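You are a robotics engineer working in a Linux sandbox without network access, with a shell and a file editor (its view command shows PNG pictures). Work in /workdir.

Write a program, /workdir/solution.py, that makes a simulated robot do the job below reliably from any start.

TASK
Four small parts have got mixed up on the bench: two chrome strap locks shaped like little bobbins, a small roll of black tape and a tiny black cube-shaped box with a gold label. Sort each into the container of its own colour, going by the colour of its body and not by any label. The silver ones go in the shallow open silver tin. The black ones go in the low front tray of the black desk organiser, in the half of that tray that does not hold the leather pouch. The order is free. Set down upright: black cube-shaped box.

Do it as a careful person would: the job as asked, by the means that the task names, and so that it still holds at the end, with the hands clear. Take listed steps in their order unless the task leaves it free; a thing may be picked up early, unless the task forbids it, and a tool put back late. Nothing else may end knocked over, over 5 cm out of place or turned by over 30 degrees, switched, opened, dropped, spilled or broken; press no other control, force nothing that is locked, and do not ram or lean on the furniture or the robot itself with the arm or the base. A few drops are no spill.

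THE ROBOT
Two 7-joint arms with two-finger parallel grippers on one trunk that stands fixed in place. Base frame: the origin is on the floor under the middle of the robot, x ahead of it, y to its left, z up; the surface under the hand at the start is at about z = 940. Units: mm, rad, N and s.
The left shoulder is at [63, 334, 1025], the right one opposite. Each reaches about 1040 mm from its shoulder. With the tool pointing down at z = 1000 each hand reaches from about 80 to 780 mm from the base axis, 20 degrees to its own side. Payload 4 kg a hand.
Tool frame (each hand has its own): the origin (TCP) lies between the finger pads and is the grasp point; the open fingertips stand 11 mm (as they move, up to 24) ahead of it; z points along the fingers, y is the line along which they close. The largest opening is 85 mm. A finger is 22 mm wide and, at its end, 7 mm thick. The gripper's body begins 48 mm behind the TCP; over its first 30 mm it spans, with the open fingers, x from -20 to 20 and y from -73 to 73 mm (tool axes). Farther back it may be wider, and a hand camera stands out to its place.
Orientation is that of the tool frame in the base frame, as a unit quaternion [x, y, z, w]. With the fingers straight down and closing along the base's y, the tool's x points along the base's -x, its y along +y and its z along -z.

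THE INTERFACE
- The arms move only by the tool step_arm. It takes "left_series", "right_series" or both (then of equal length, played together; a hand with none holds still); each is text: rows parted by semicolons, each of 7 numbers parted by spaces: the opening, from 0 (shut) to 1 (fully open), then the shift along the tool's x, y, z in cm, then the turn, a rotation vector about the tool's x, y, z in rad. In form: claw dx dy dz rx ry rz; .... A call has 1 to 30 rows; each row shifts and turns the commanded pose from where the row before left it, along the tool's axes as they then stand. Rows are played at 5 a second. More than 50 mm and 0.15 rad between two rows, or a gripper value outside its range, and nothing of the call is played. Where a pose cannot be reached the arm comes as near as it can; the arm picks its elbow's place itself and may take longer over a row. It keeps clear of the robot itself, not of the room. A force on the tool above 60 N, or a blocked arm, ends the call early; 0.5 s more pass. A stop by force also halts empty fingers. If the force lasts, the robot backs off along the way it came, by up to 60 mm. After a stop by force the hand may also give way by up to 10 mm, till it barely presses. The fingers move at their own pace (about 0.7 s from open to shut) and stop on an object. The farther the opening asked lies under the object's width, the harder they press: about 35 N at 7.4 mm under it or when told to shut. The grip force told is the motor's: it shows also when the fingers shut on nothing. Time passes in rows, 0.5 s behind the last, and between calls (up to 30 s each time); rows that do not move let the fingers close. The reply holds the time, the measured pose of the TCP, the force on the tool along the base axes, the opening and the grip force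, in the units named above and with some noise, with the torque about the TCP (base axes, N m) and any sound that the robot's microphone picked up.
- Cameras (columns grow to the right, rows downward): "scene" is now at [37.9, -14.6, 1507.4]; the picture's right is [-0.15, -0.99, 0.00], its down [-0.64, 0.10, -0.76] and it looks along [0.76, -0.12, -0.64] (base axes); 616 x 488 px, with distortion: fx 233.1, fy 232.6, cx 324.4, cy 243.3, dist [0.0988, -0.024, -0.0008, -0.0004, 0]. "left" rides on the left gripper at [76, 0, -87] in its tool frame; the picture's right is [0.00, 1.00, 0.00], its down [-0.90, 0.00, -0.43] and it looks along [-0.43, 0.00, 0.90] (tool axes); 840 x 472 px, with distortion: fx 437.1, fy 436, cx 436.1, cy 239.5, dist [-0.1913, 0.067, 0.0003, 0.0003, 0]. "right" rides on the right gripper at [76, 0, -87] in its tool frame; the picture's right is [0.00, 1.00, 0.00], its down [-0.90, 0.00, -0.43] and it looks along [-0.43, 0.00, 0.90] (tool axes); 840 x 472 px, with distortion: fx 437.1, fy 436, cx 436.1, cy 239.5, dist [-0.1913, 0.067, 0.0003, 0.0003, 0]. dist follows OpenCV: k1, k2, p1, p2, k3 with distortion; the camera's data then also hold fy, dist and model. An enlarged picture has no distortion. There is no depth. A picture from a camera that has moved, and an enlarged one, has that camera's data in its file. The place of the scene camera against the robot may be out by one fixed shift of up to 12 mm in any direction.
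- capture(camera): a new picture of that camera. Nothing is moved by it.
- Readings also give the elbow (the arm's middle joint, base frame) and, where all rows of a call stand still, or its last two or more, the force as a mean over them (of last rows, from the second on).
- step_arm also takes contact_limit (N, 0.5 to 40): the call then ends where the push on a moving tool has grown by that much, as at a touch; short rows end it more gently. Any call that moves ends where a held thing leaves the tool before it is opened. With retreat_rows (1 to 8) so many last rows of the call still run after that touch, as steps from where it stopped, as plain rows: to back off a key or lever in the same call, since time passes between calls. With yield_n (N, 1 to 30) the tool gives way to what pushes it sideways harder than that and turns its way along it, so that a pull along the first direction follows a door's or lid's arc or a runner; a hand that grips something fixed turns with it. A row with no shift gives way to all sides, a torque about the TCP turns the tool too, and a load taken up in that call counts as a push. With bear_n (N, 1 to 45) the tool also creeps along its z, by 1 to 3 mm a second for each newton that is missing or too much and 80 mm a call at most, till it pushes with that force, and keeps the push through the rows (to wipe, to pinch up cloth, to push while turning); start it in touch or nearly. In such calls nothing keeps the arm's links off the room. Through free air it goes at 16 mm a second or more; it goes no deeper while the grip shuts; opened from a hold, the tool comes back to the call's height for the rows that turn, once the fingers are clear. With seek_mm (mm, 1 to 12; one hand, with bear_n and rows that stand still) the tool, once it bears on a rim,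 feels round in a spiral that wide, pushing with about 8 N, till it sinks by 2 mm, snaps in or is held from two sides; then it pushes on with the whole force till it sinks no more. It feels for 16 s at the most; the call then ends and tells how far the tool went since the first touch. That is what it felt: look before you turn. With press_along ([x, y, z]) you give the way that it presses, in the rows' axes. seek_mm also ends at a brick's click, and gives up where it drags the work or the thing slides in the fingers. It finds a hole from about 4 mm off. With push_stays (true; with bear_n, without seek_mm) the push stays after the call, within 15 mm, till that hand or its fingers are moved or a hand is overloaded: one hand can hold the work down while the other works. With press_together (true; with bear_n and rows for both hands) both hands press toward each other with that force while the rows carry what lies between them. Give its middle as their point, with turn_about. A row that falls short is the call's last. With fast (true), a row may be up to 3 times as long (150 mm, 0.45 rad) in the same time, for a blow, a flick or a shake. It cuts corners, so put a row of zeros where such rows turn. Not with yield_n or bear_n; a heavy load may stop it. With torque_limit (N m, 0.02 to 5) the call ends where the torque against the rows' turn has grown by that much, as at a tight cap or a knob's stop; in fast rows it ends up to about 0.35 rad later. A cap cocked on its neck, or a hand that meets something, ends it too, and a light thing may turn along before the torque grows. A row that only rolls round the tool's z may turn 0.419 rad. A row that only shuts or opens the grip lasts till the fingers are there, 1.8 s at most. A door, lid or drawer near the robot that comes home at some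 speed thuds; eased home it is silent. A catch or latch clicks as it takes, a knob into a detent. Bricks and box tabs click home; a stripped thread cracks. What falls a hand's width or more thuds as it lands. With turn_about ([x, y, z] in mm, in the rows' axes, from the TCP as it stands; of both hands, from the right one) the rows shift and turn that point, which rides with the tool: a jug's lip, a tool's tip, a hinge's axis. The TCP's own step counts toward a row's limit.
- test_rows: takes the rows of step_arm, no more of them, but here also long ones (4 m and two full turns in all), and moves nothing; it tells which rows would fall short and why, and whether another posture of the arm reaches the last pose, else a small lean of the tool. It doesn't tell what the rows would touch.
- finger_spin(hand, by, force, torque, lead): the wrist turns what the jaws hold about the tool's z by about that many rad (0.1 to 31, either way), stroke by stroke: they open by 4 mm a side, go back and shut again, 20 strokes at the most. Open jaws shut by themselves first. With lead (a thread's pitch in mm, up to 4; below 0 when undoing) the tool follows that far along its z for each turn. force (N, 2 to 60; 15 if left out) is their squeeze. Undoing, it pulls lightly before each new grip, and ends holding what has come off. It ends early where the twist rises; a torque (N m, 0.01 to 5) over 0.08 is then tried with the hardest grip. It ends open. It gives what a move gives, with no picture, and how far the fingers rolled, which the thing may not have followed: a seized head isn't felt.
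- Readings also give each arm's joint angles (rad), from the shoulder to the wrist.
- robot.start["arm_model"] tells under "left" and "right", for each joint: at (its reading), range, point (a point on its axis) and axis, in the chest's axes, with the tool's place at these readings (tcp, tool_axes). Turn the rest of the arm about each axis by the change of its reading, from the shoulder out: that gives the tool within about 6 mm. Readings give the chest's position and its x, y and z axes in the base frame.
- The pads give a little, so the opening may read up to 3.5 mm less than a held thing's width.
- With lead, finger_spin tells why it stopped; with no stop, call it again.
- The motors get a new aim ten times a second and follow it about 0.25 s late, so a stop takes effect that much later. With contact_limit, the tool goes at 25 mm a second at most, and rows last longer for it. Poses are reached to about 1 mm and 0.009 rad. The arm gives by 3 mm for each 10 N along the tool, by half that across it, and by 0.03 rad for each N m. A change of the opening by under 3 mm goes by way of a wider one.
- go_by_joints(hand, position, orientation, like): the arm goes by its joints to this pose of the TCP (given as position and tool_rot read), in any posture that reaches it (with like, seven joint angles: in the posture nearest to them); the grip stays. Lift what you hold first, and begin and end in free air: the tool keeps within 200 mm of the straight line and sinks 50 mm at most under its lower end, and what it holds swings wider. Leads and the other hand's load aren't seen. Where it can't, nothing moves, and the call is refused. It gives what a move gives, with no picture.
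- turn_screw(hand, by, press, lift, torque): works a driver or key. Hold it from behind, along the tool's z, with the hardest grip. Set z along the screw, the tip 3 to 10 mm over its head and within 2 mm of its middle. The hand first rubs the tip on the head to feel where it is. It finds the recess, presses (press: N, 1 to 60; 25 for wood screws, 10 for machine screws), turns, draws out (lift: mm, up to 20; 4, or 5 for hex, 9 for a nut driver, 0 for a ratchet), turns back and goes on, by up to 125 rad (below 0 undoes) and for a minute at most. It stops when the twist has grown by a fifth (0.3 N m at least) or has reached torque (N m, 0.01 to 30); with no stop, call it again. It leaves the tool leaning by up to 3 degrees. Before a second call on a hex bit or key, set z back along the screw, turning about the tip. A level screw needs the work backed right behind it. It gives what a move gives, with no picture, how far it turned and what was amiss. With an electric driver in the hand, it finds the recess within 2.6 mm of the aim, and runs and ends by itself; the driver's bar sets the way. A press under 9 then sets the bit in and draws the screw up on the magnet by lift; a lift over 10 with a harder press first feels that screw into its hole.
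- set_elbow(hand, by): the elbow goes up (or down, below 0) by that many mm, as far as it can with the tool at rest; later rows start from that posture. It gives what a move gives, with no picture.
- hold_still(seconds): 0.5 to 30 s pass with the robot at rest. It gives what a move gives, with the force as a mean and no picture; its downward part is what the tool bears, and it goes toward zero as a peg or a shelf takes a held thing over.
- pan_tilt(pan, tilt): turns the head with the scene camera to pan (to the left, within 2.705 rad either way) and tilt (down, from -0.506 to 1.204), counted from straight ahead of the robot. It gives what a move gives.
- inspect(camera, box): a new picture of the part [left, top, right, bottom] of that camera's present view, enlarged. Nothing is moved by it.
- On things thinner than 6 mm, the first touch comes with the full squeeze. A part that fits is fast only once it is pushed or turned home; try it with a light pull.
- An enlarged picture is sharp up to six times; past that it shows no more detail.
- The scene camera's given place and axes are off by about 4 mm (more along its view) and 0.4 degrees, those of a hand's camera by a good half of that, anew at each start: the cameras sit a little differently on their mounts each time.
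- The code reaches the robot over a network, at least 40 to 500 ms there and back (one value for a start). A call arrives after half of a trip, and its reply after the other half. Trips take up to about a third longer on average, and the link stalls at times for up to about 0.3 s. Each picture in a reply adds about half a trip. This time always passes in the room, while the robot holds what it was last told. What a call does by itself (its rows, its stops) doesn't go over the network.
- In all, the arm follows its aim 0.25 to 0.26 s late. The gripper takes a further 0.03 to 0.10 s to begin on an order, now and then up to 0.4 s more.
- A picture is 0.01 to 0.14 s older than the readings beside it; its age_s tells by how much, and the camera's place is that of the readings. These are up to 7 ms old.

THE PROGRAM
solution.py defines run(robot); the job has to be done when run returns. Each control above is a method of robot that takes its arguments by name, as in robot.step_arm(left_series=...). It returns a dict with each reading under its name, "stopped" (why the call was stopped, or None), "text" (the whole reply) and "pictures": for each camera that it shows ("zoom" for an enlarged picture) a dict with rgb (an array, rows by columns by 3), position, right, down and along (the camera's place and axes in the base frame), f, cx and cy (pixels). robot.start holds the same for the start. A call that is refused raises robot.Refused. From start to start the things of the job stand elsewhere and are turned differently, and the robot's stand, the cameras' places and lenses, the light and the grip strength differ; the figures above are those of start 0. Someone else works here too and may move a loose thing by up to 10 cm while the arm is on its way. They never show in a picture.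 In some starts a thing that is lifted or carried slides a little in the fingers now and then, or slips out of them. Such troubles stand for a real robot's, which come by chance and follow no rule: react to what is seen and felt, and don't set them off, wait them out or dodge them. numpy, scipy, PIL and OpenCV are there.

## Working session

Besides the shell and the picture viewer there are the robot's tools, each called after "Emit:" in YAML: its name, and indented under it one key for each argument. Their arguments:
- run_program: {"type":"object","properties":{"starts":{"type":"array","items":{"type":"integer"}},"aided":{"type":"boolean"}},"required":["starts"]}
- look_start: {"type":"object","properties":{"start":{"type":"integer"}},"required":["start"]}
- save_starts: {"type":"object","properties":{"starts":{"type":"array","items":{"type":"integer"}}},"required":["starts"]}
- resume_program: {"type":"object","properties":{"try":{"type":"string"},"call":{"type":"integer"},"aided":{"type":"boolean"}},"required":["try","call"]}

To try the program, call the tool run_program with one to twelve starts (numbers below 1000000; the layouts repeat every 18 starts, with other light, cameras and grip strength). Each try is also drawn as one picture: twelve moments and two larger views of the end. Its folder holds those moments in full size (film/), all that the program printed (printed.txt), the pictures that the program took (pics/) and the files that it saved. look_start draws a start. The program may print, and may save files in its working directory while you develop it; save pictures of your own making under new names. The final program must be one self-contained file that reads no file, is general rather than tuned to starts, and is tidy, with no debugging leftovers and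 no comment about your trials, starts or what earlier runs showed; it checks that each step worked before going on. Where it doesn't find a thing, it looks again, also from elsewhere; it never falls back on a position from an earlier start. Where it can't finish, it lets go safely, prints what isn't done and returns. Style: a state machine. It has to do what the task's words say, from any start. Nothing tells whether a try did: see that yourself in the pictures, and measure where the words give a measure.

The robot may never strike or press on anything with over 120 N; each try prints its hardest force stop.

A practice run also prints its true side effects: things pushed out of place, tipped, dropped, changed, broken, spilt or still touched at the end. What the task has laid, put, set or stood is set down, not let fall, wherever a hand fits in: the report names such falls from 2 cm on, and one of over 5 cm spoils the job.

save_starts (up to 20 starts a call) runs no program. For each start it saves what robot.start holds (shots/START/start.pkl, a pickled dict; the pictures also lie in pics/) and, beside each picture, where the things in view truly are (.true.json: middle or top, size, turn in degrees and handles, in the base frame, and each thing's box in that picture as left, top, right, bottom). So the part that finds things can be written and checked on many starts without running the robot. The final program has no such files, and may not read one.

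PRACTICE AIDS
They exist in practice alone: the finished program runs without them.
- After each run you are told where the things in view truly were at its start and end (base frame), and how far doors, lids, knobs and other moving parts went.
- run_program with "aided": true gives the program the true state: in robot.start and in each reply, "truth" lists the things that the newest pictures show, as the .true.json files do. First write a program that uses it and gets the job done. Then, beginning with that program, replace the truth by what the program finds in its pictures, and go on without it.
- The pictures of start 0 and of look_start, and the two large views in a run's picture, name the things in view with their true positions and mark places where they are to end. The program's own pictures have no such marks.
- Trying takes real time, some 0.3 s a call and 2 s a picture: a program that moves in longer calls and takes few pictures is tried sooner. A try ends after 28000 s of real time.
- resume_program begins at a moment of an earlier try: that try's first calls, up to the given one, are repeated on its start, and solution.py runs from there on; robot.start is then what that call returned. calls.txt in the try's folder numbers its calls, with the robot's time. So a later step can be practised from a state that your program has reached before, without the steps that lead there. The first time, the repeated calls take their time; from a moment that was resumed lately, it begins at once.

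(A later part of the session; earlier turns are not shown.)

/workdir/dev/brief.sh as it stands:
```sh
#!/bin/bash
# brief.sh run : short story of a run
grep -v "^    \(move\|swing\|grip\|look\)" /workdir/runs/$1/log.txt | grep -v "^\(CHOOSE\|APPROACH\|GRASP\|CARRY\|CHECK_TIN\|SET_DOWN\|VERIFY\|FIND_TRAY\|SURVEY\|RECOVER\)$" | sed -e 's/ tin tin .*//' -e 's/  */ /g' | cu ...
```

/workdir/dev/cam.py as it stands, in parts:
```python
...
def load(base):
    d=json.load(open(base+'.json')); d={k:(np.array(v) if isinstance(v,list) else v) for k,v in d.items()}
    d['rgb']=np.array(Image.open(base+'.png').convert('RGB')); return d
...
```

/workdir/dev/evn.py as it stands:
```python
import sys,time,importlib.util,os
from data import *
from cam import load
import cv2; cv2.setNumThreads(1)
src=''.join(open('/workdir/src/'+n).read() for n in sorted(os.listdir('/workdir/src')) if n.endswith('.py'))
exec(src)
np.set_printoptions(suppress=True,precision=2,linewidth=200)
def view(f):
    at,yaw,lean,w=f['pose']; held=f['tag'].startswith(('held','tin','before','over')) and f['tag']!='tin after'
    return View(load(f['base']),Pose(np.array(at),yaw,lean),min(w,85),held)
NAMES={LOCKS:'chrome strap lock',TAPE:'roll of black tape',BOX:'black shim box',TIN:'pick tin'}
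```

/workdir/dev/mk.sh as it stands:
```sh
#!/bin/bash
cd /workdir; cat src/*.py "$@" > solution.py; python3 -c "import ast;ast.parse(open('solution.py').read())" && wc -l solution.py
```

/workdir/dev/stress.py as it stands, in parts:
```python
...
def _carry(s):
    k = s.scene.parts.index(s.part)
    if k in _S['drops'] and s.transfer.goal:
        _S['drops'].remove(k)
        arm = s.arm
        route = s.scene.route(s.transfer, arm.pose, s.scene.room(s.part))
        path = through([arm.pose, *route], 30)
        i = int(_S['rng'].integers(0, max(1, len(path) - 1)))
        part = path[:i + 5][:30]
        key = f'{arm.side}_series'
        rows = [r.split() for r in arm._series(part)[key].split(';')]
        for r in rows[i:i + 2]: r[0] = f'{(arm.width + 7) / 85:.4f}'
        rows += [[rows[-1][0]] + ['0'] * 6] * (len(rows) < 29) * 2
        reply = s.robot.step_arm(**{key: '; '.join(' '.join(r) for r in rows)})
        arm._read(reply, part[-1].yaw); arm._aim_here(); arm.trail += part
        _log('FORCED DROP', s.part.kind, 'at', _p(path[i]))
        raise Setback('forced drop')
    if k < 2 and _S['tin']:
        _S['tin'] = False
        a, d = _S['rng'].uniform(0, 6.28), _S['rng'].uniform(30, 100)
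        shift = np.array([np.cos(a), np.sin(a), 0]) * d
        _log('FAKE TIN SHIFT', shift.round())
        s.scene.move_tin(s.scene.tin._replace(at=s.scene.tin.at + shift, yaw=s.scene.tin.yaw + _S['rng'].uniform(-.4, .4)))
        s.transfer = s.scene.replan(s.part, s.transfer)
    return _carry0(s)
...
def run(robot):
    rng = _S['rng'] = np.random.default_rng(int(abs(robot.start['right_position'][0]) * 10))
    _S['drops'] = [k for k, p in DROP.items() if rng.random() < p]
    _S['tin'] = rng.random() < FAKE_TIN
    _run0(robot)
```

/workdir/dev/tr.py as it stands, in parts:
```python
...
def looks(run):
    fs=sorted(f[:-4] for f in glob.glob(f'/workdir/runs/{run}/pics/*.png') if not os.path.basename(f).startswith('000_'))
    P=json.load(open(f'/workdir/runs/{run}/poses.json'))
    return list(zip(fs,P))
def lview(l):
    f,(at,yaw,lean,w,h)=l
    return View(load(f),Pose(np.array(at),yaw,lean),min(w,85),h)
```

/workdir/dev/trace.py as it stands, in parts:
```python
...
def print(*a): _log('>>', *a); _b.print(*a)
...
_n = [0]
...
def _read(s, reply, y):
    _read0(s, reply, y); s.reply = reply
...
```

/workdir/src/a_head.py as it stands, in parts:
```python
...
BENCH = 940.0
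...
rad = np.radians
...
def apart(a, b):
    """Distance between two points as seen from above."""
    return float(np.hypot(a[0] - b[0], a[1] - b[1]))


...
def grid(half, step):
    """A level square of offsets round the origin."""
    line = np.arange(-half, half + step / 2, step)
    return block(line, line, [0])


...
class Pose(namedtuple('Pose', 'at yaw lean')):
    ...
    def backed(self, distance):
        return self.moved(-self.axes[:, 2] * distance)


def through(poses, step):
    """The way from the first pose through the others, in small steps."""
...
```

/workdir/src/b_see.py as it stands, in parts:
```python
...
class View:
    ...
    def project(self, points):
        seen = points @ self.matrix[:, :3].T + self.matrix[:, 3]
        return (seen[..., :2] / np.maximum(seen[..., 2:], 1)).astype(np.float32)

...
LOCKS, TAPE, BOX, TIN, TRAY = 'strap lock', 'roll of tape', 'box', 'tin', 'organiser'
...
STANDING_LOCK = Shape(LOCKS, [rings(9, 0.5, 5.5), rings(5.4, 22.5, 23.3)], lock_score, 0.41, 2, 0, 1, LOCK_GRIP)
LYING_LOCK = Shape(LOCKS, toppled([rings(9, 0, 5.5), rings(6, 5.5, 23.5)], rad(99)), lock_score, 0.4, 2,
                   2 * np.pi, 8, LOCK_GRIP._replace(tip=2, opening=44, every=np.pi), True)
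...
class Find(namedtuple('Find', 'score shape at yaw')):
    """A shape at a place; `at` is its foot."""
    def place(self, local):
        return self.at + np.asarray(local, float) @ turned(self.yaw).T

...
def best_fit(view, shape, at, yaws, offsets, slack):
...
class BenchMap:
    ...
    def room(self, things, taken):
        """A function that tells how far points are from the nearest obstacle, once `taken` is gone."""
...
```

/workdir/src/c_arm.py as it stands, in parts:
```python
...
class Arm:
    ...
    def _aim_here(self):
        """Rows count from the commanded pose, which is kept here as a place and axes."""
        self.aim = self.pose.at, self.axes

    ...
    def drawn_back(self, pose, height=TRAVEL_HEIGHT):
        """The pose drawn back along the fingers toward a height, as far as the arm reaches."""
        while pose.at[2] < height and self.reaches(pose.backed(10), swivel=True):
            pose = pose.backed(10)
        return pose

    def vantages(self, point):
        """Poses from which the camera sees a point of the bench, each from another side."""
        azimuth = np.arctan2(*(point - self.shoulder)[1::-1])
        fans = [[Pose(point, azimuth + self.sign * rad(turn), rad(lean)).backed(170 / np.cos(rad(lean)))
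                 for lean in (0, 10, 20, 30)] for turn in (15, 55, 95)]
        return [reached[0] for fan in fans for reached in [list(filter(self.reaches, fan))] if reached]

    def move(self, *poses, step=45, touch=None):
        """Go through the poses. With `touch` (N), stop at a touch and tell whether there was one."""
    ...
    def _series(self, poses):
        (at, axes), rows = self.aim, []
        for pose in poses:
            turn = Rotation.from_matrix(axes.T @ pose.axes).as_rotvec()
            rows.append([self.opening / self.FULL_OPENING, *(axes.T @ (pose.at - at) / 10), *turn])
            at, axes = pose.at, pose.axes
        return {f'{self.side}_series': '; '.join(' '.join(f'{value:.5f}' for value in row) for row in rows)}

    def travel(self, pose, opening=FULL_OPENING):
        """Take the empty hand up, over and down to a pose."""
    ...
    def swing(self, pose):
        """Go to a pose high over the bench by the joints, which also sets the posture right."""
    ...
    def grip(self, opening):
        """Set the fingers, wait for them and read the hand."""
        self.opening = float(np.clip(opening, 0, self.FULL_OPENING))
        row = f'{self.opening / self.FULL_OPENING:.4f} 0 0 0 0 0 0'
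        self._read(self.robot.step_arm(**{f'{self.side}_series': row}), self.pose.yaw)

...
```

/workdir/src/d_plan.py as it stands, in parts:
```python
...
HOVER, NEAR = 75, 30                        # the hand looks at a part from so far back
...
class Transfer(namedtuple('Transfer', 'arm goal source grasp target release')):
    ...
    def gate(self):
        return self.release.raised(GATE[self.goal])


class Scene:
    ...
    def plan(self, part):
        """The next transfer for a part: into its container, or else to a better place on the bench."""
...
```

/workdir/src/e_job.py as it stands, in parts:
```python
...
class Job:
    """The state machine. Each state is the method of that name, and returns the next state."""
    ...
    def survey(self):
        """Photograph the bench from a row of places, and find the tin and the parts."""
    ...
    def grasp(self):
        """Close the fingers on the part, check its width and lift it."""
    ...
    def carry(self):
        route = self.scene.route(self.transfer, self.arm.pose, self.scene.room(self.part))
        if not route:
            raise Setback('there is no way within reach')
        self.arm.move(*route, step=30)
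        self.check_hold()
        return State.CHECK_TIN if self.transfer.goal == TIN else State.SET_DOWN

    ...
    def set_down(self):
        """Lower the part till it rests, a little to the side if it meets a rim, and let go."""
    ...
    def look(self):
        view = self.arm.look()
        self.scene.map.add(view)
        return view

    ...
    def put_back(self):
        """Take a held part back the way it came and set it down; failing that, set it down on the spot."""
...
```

```bash
cd /workdir; cat dev/tr.py dev/exp3.py dev/pl2.py; python3 - <<'E'
import json,glob
t=json.load(open('shots/6/pics/000_scene.true.json'))
print(type(t)); 
L=t if isinstance(t,list) else t.get('things',t)
for x in (L if isinstance(L,list) else L.items()): print(str(x)[:230])
E
```

```text
from evn import *
import json,glob
def looks(run):
    fs=sorted(f[:-4] for f in glob.glob(f'/workdir/runs/{run}/pics/*.png') if not os.path.basename(f).startswith('000_'))
    P=json.load(open(f'/workdir/runs/{run}/poses.json'))
    return list(zip(fs,P))
def lview(l):
    f,(at,yaw,lean,w,h)=l
    return View(load(f),Pose(np.array(at),yaw,lean),min(w,85),h)

import builtins
CONFIGS = [(7, 14, 3), (7, 22, 3), (7, 30, 3), (12, 26, 3), (15, 26, 3), (17, 18, 3), (20, 18, 0), (20, 22, 0)]
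def run(robot):
    P = builtins.print
    last = {}
    r0 = Arm._read
    def rd(s, reply, y):
        r0(s, reply, y); last['r'] = reply
    Arm._read = rd
    L = Arm(robot, 'left', None, None)
    L.grip(58)
    L.move(L.pose.backed(30), step=15)
    for tip, lean, ahead in CONFIGS:
        T = {t['name']: t for t in robot.capture(camera='left')['truth']}
        c = np.array(T['black shim box']['centre']); c[2] = 940
        shape = STANDING_BOX._replace(grip=BOX_GRIP._replace(tip=tip, ahead=ahead))
        g = holding(Find(1, shape, c, 0.), rad(wrap(T['black shim box']['yaw'], 90)), rad(lean))
        L.opening = 58
        L.move(g.backed(50), step=15); L.move(g, step=5, touch=6); L.grip(21)
        robot.capture(camera='left')
        old = [None]
        def snap(tag):
            T = {t['name']: t for t in last['r']['truth']}
            b, l = (T.get(n) for n in ('black shim box', 'black shim box lid'))
            rel = np.r_[np.array(b['centre']) - L.pose.at, np.array(l['centre']) - b['centre'] if l else [0, 0, 22]]
            if old[0] is None or abs(rel - old[0]).max() > 1.6:
                P(tag, last['r']['time'], rel.round(), b['tilt'], l and l['tilt'], L.width, last['r']['left_gripper_force'], last['r']['stopped']); old[0] = rel
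            return abs(rel[5]) > 25 or not L.holds
        snap(f'gripped {tip} {lean} {ahead}')
        p = g._replace(at=np.array([420, -230, g.at[2] + 58]), yaw=0.)
        L.move(L.pose.backed(20), p, step=15); snap('lifted')
        for k, d in enumerate([(0,110),(160,110),(0,110),(0,0)] * 4):
            try:
                L.move(p.moved(np.array([*d, 0])), step=30)
            except Setback as e: P(e)
            if snap(f'carry{k}'): return
        L.move(p.raised(-40), step=10); L.move(p.raised(-66), step=2, touch=3); L.grip(45); L.move(L.pose.backed(50), step=15)
    P('end', last['r']['time'])
from pl import *
from multiprocessing import Pool
def job(s):
    J,sc=mk(s); o=f'{s:2d}'; t0=time.time()
    for p in sc.parts:
        t=sc.plan(p)
        if not t: o+=' | NONE'; continue
        rt=sc.route(t,t.lifted,sc.room(p))
        o+=f" | {t.arm.side[0]} {str(t.goal)[:3]} y{np.degrees(t.grasp.yaw):.0f}>{np.degrees(t.release.yaw):.0f} l{np.degrees(t.grasp.lean):.0f}"
        if t.goal==TIN: o+=f" p{sc._pinch(t.target,t.release.yaw):.1f}"
        else: o+=f" v{rt[0].at[:2].round()}"
        p.find=t.target; p.done=True
    return o+f' {time.time()-t0:.1f}s'
if __name__=='__main__':
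    J,sc=mk(0); print([J.right.reaches(p) for p in sum(J.BENCH_LOOKOUTS,())],[J.left.reaches(p) for p in J.TRAY_LOOKOUTS])
    for o in Pool(2).map(job,range(18)): print(o)
<class 'dict'>
{'name': 'chrome strap lock', 'centre': [381.0, -58.0, 952.0], 'size': [18.0, 18.0, 24.0], 'yaw': 82.0, 'tilt': 0, 'foot_top_z': [940.0, 964.0], 'box': [382, 307, 392, 319]}
{'name': 'pick tin', 'centre': [723.0, -59.0, 950.0], 'size': [85.0, 60.0, 20.0], 'yaw': 34.0, 'tilt': 0, 'foot_top_z': [940.0, 960.0], 'box': [373, 194, 407, 221]}
{'name': 'chrome strap lock', 'centre': [463.0, -182.0, 952.0], 'size': [18.0, 18.0, 24.0], 'yaw': 125.0, 'tilt': 0, 'foot_top_z': [940.0, 964.0], 'box': [442, 283, 452, 294]}
{'name': 'roll of black tape', 'centre': [338.0, -144.0, 949.0], 'size': [50.0, 50.0, 18.0], 'yaw': 162.0, 'tilt': 0, 'foot_top_z': [940.0, 958.0], 'box': [420, 325, 450, 356]}
{'name': 'black shim box', 'centre': [520.0, -220.0, 959.0], 'size': [32.0, 32.0, 38.0], 'yaw': 0.0, 'tilt': 0, 'foot_top_z': [940.0, 978.0], 'box': [452, 258, 475, 279]}
{'name': 'seventh string fine tuner', 'centre': [418.0, 138.0, 1011.0], 'handles': [[418.0, 138.0, 1012.0]], 'moves': 'turns', 'axis': [0.01, 0.13, -0.99], 'pivot': [418.0, 140.0, 996.0], 'now': -0.0, 'shut_open': [-900.0, 900.0]}
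{'name': 'sixth string fine tuner', 'centre': [428.0, 137.0, 1010.0], 'handles': [[428.0, 137.0, 1011.0]], 'moves': 'turns', 'axis': [0.01, 0.13, -0.99], 'pivot': [428.0, 139.0, 996.0], 'now': -0.0, 'shut_open': [-900.0, 900.0]}
{'name': 'fifth string fine tuner', 'centre': [439.0, 136.0, 1010.0], 'handles': [[439.0, 136.0, 1011.0]], 'moves': 'turns', 'axis': [0.01, 0.13, -0.99], 'pivot': [439.0, 138.0, 996.0], 'now': -0.0, 'shut_open': [-900.0, 900.0]}
{'name': 'fourth string fine tuner', 'centre': [449.0, 135.0, 1010.0], 'handles': [[449.0, 135.0, 1011.0]], 'moves': 'turns', 'axis': [0.01, 0.13, -0.99], 'pivot': [449.0, 137.0, 995.0], 'now': -0.0, 'shut_open': [-900.0, 900.0]}
{'name': 'third string fine tuner', 'centre': [460.0, 134.0, 1010.0], 'handles': [[460.0, 134.0, 1011.0]], 'moves': 'turns', 'axis': [0.01, 0.13, -0.99], 'pivot': [460.0, 136.0, 995.0], 'now': -0.0, 'shut_open': [-900.0, 900.0]}
{'name': 'second string fine tuner', 'centre': [470.0, 132.0, 1010.0], 'handles': [[470.0, 132.0, 1011.0]], 'moves': 'turns', 'axis': [0.01, 0.13, -0.99], 'pivot': [470.0, 134.0, 995.0], 'now': -0.0, 'shut_open': [-900.0, 900.0]}
{'name': 'floating bridge', 'centre': [451.0, 157.0, 1002.0], 'moves': 'turns', 'axis': [-0.99, 0.11, 0.0], 'pivot': [454.0, 189.0, 1004.0], 'now': 0.0, 'shut_open': [0.0, 11.0], 'box': [268, 241, 309, 276]}
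{'name': 'first string fine tuner', 'centre': [481.0, 131.0, 1011.0], 'handles': [[481.0, 131.0, 1011.0]], 'moves': 'turns', 'axis': [0.01, 0.13, -0.99], 'pivot': [481.0, 133.0, 995.0], 'now': -0.0, 'shut_open': [-900.0, 900.0]}
{'name': 'strap button', 'centre': [443.0, 58.0, 966.0], 'moves': 'turns', 'axis': [-0.07, -0.99, -0.13], 'pivot': [444.0, 68.0, 967.0], 'now': -0.0, 'shut_open': [0.0, 360.0], 'box': [331, 274, 337, 281]}
{'name': 'pale green cloth', 'centre': [342.0, 41.0, 949.0], 'corners': [[342.0, 81.0, 951.0], [290.0, 36.0, 946.0], [334.0, -10.0, 943.0], [390.0, 48.0, 965.0]], 'top_z': 968.0, 'own_corners': [[354.0, 79.0, 945.0], [390.0, 48.0,
{'name': 'guitar volume knob', 'centre': [535.0, 164.0, 1009.0], 'handles': [[535.0, 164.0, 1010.0]], 'moves': 'turns', 'axis': [0.01, 0.13, -0.99], 'pivot': [535.0, 165.0, 1000.0], 'now': 0.0, 'shut_open': [0.0, 300.0], 'box': [2
```

```bash
cd /workdir; dev/brief.sh 020_start2 150 | head -70; grep -n "look #\|SEARCH\|->" runs/020_start2/log.txt | tr -s ' ' | tr '\n' ' ' | cut -c1-2500
```

```text
 tray organiser 0.50 [732.6 295.8 940. ] -1 -1.0
 
 right tin strap lock 0.55 [ 341.5 -217.5 940. ] 0 grasp [ 338 -218 975] y0 l8 release [ 687 -130 979] y0 l8
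   (x2)
FORCED DROP strap lock at [ 450 -148 1033] y0 l8
>> Setback in CARRY: forced drop
SEARCH
   (x2)
 -> strap lock 0.47 [ 399.8 -178.8 940. ] 0 False
 right tin strap lock 0.47 [ 399.8 -178.8 940. ] 0 grasp [ 396 -179 975] y0 l8 release [ 687 -130 979] y0 l8
   (x2)
>> Setback in GRASP: the fingers missed the strap lock
SEARCH
 -> strap lock 0.48 [ 401.1 -179.5 940. ] 0 False
 right tin strap lock 0.48 [ 401.1 -179.5 940. ] 0 grasp [ 398 -178 975] y-30 l8 release [ 687 -130 979] y0 l8
   (x2)
>> Setback in GRASP: the fingers missed the strap lock
SEARCH
 -> strap lock 0.49 [ 399.6 -181.5 940. ] 0 False
 right tin strap lock 0.49 [ 399.6 -181.5 940. ] 0 grasp [ 398 -179 975] y-60 l8 release [ 687 -130 979] y0 l8
>> The strap lock is not where it was seen.
SEARCH
 -> strap lock 0.51 [ 399.7 -180.1 940. ] 0 False
 right tin strap lock 0.51 [ 399.7 -180.1 940. ] 0 grasp [ 400 -177 975] y-90 l8 release [ 687 -130 979] y0 l8
>> The strap lock is not where it was seen.
SEARCH
 -> strap lock 0.49 [ 399.7 -181.2 940. ] 0 False
 right tin strap lock 0.49 [ 399.7 -181.2 940. ] 0 grasp [ 401 -178 975] y-120 l8 release [ 687 -130 979] y0 l8
>> The strap lock is not where it was seen.
SEARCH
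 -> strap lock(lying) 0.56 [ 402.8 -175.7 940. ] -174 False
 right tin strap lock(lying) 0.56 [ 402.8 -175.7 940. ] -174 grasp [ 406 -175 968] y-174 l8 release [ 687 -130 972] y0 l8
   (x2)
FAKE TIN SHIFT [-32. 69. 0.]
 right tin strap lock(lying) 0.41 [ 409.8 -177.2 940. ] -180 grasp [ 413 -177 968] y-180 l8 release [ 688 -129 972] y0 l8
   (x2)
>> The strap lock does not show in the tin.
 -> strap lock(lying) 0.41 [ 691.8 -129.4 944. ] -180 False
SEARCH
   (x13)
 -> strap lock(lying) 0.41 [ 691.8 -129.4 944. ] -180 False
 right tin strap lock 0.63 [ 333.7 -295.3 940. ] 0 grasp [ 330 -295 975] y0 l8 release [ 688 -127 979] y0 l8
   (x3)
>> Setback in SET_DOWN: the strap lock finds no place to rest
SEARCH
 -> strap lock 0.66 [ 335.8 -292.2 940. ] 0 False
 right tin strap lock 0.66 [ 335.8 -292.2 940. ] 0 grasp [ 333 -290 975] y-45 l8 release [ 688 -127 979] y0 l8
   (x2)
>> Setback in CARRY: stopped in row 8 (right hand): the held thing left the tool; the commanded pose is now the measured one
SEARCH
   (x2)
 -> strap lock 0.43 [ 346.1 -265.3 940. ] 0 False
 right tin strap lock 0.43 [ 346.1 -265.3 940. ] 0 grasp [ 343 -265 975] y0 l8 release [ 688 -127 979] y0 l8
   (x2)
>> Setback in GRASP: the fingers missed the strap lock
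SEARCH
 -> strap lock(lying) 0.58 [ 349.6 -270.6 940. ] -184 False
 right tin strap lock(lying) 0.58 [ 349.6 -270.6 940. ] -184 grasp [ 353 -271 968] y-184 l8 release [ 688 -127 972] y0 l8
   (x3)
>> Setback in SET_DOWN: the strap lock finds no place to rest
SEARCH
 -> strap lock(lying) 0.58 [ 349.8 -266.3 940. ] -183 False
 right tin strap lock(lying) 0.58 [ 349.8 -266.3 940. ] -183 grasp [ 346 -266 968] y-3 l8 release [ 684 -130 972] y0 l8
   (x2)
>> Setback in CARRY: stopped in row 14 (right hand): the held thing left the tool; the commanded pose is now the measured one
SEARCH
   (x2)
 -> strap lock(lying) 0.46 [ 548.1 -124.3 940. ] 1 False
 right tin strap lock(lying) 0.46 [ 548.1 -124.3 940. ] 1 grasp [ 545 -124 968] y1 l8 release [ 684 -130 972] y0 l8
   (x2)
4: look #1 6: look #2 12: look #3 14: look #4 16: look #5 18: look #6 24: look #7 26: look #8 39:SEARCH 41: look #9 42:SEARCH 44: look #10 46: look #11 48: look #12 50: look #13 51: -> strap lock 0.47 [ 399.8 -178.8 940. ] 0 False tin tin 0.69 [ 707.6 -129.4 940. ] 3 56: look #14 58: look #15 70:SEARCH 72: look #16 74: look #17 76: look #18 78: look #19 79: -> strap lock 0.48 [ 401.1 -179.5 940. ] 0 False tin tin 0.69 [ 707.6 -129.4 940. ] 3 84: look #20 86: look #21 98:SEARCH 100: look #22 102: look #23 104: look #24 106: look #25 107: -> strap lock 0.49 [ 399.6 -181.5 940. ] 0 False tin tin 0.69 [ 707.6 -129.4 940. ] 3 112: look #26 114: look #27 116:SEARCH 118: look #28 120: look #29 122: look #30 124: look #31 125: -> strap lock 0.51 [ 399.7 -180.1 940. ] 0 False tin tin 0.69 [ 707.6 -129.4 940. ] 3 130: look #32 132:SEARCH 134: look #33 136: look #34 138: look #35 140: look #36 141: -> strap lock 0.49 [ 399.7 -181.2 940. ] 0 False tin tin 0.69 [ 707.6 -129.4 940. ] 3 146: look #37 148:SEARCH 150: look #38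 152: look #39 154: look #40 156: look #41 157: -> strap lock(lying) 0.56 [ 402.8 -175.7 940. ] -174 False tin tin 0.69 [ 707.6 -129.4 940. ] 3 162: look #42 164: look #43 174: look #44 176: look #45 181: look #46 183: look #47 185: look #48 194: look #49 196: -> strap lock(lying) 0.41 [ 691.8 -129.4 944. ] -180 False tin tin 0.71 [ 707.8 -127.8 940. ] 5 197:SEARCH 199: look #50 200:SEARCH 202: look #51 203:SEARCH 205: look #52 207: look #53 208:SEARCH 210: look #54 211:SEARCH 213: look #55 214:SEARCH 216: look #56 217:SEARCH 219: look #57 220:SEARCH 222: look #58 223:SEARCH 225: look #59 227: look #60 229: look #61 231: look #62 232:SEARCH 234: look #63 235:SEARCH 237: look #64 238:SEARCH 240: look #65 241:SEARCH 242: -> strap lock(lying) 0.41 [ 691.8 -129.4 944. ] -180 False tin tin 0.73 [ 708.2 -126.2 940. ] 3 247: look #66 249: look #67 258: look #68 260: look #69 287:SEARCH 289: look #70 291: look #71 293: look #72 295: look #73 296: -> strap lock 0.66 [ 335.8 -292.2 940. ] 0 False tin tin 0.73 [ 708.2 -126.2 940. ] 3 301: look #74 303: look #75 317:SEARCH 319: look #76 320:SEARCH 322: look #77 324: look #78 326: look #79 328: look #80 329: -> strap lock 0.43 [ 346.1 -265.3 940. ] 0 False tin tin 0.73 [ 708.2 -126.2 940. ] 3 334: look #81 336: look #82 348:SEARCH 350: look #83 352: look #84 354: look #85 356: look #86 357: -> strap lock(lying) 0.58 [ 349.6 -270.6 940. ] -184 False tin tin 0.73 [ 708.2 -126.2 940. ] 3 362: look #87 364: look #88 3
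```

```bash
cd /workdir/dev; cat > crop.py <<'E'
from tr import *
def crop(l, at, size=60, out=200, draw=()):
    f=l[0]; pic=load(f); v=lview(l)
    rgb=np.asarray(pic['rgb'],np.uint8); h,w=rgb.shape[:2]
    lens=np.array([[pic['f'],0,pic['cx']],[0,pic['fy'],pic['cy']],[0,0,1]]); wider=lens+[[0,0,w//10],[0,0,h//10],[0,0,0]]
    m=cv2.initUndistortRectifyMap(lens,np.array(pic['dist'],float),None,wider,(w+w//5,h+h//5),cv2.CV_32FC1)
    im=cv2.remap(rgb,*m,cv2.INTER_LINEAR)
    at=np.array(at,float); c=v.project(at[None]+[0,0,9])[0]; px=v.f/((at-v.eye)@v.along); s=out/(size*px)
    M=np.array([[s,0,out/2-s*c[0]],[0,s,out/2-s*c[1]]])
    o=cv2.warpAffine(im,M,(out,out),flags=cv2.INTER_CUBIC)
    for find,col in draw:
        for p in find.shape.pieces:
            q=cv2.convexHull(v.project(find.place(p)))[:,0]*s+M[:,2]
            cv2.polylines(o,[(q*16).astype(np.int32)],True,col,1,cv2.LINE_AA,4)
    return o
def sheet(ims,n,name):
    ims=ims+[np.zeros_like(ims[0])]*(-len(ims)%n)
    cv2.imwrite(name,np.vstack([np.hstack(ims[i:i+n]) for i in range(0,len(ims),n)])[...,::-1])
E
python3 - <<'E'
from crop import *
L=looks('020_start2'); ims=[]
for ns,at in (((11,12,13,14,15,43),(402,-177,940)),((78,79,80,81,82,88),(349,-269,940)),((48,49,50,51,52,53),(692,-129,944))):
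    for n in ns: ims.append(crop(L[n-1],at))
sheet(ims,6,'/tmp/a.png')
E
```

```text
(no output)
```

View /tmp/a.png

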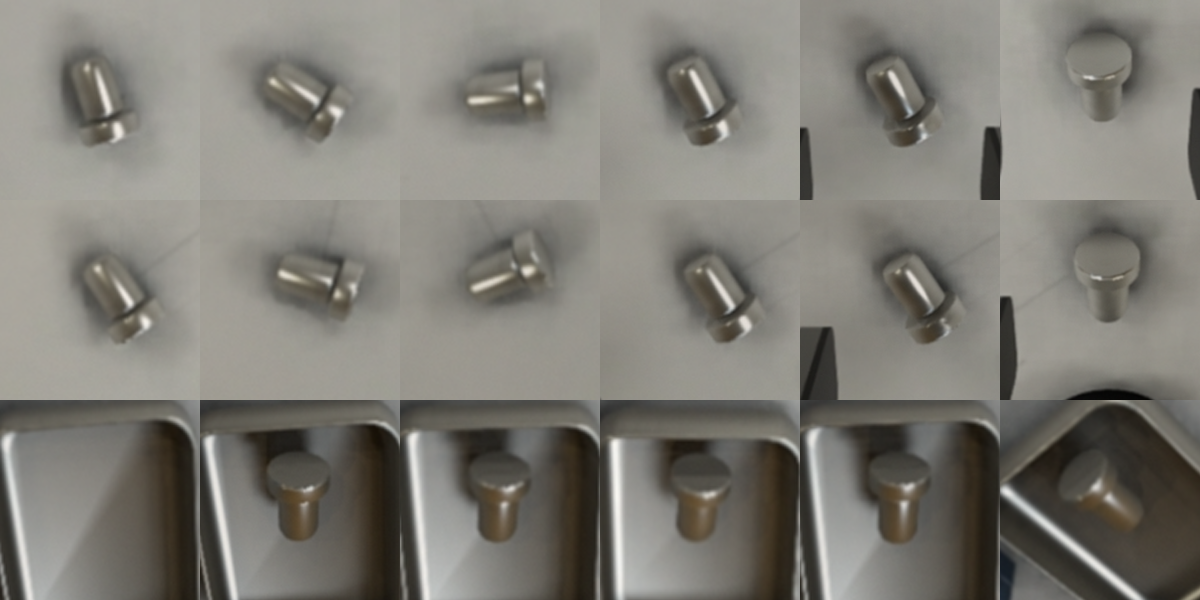

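```bash
cd /workdir; cat > dev/exp4.py <<'E'

import json
def run(robot):
    J = Job(robot); sc = J.scene
    rng = np.random.default_rng(int(abs(robot.start['right_position'][0]) * 10))
    truth = []
    cap0 = robot.capture
    class R:
        def __getattr__(s, n): return getattr(robot, n)
        def capture(s, **k):
            r = cap0(**k); truth[:] = r['truth']; return r
    J.right.robot = J.left.robot = R()
    rec = []
    def locks(): return [t for t in truth if t['name'] == 'chrome strap lock']
    def snap(tag, case):
        v = J.look(); rec.append(dict(n=_n[0], tag=tag, case=case, locks=locks(), tin=[list(sc.tin.at), sc.tin.yaw])); json.dump(rec, open('rec.json', 'w')); return v
    def nearest(p):
        L = locks()
        return min(L, key=lambda t: apart(t['centre'], p)) if L else None
    J.survey()
    if not sc.complete: J.survey()
    arm = J.right; case = 0
    sc.arms[TIN] = (arm,)
    for part in sc.parts[:2]:
        try:
            for rep in range(3):
                case += 1
                T = sc.plan(part)
                if not T or T.goal is None or T.grasp.lean > .45: break
                J.part, J.transfer = part, T
                arm.travel(T.grasp.backed(HOVER), T.source.shape.grip.opening); snap('hover', case - 1 if rep else 0)
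                arm.move(T.grasp.backed(NEAR), step=20); snap('near', case - 1 if rep else 0)
                J.grasp()
                route = sc.route(J.transfer, arm.pose, sc.room(part))
                if rep == 2:
                    J.carry(); arm.move(J.transfer.gate, step=15); J.set_down()
                    arm.opening = 85; arm.move(arm.drawn_back(J.transfer.gate, J.transfer.gate.at[2] + 45), step=20); snap('verify', case)
                    for p in arm.vantages(sc.tin.at): arm.travel(p); snap('tin', case)
                    part.done = True
                    break
                path = through([arm.pose, *route], 30)
                i = int(rng.integers(0, max(1, len(path) * .55)))
                seg = path[:i + 5][:28]
                rows = [r.split() for r in arm._series(seg)['right_series'].split(';')]
                for r in rows[i:]: r[0] = f'{(arm.width + 7) / 85:.4f}'
                reply = robot.step_arm(right_series='; '.join(' '.join(r) for r in rows))
                arm._read(reply, seg[-1].yaw); arm._aim_here(); arm.grip(85); J.loaded = False
                p = np.r_[path[i].at[:2], BENCH]
                arm.travel(arm.vantages(p)[0]); snap('lead', case)
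                others = [o.at for o in sc.others(part) if o.shape.kind == LOCKS]
                t = min((t for t in locks() if all(apart(t['centre'], o) > 15 for o in others)), key=lambda t: apart(t['centre'], p))
                c = np.r_[t['centre'][:2], BENCH]
                print('drop', case, path[i].at.round(), '->', t['centre'], t['tilt'], t['yaw'])
                views = []
                for q in arm.vantages(c): arm.travel(q); views.append(snap('vantage', case))
                t = nearest(c); c = np.r_[t['centre'][:2], BENCH]
                if t['tilt'] < 30 or t['tilt'] > 150: part.find = Find(1, STANDING_LOCK, c, 0.)
                else:
                    S = LYING_LOCK._replace(score=chrome_score)
                    yaws = rad(np.arange(0, 360, 10))
                    tot = [sum(best_fit(v, S, c, [y], grid(3, 1), 2).score for v in views) for y in yaws]
                    part.find = Find(1, LYING_LOCK, c, yaws[np.argmax(tot)])
        except (Setback, ValueError, IndexError) as e:
            print('stop', case, e)
            try:
                J.put_back(); arm.move(arm.drawn_back(arm.pose)); arm.swing(arm.ready)
            except Setback: return
E
dev/mk.sh dev/trace.py dev/exp4.py
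```

```text
1342 solution.py
```

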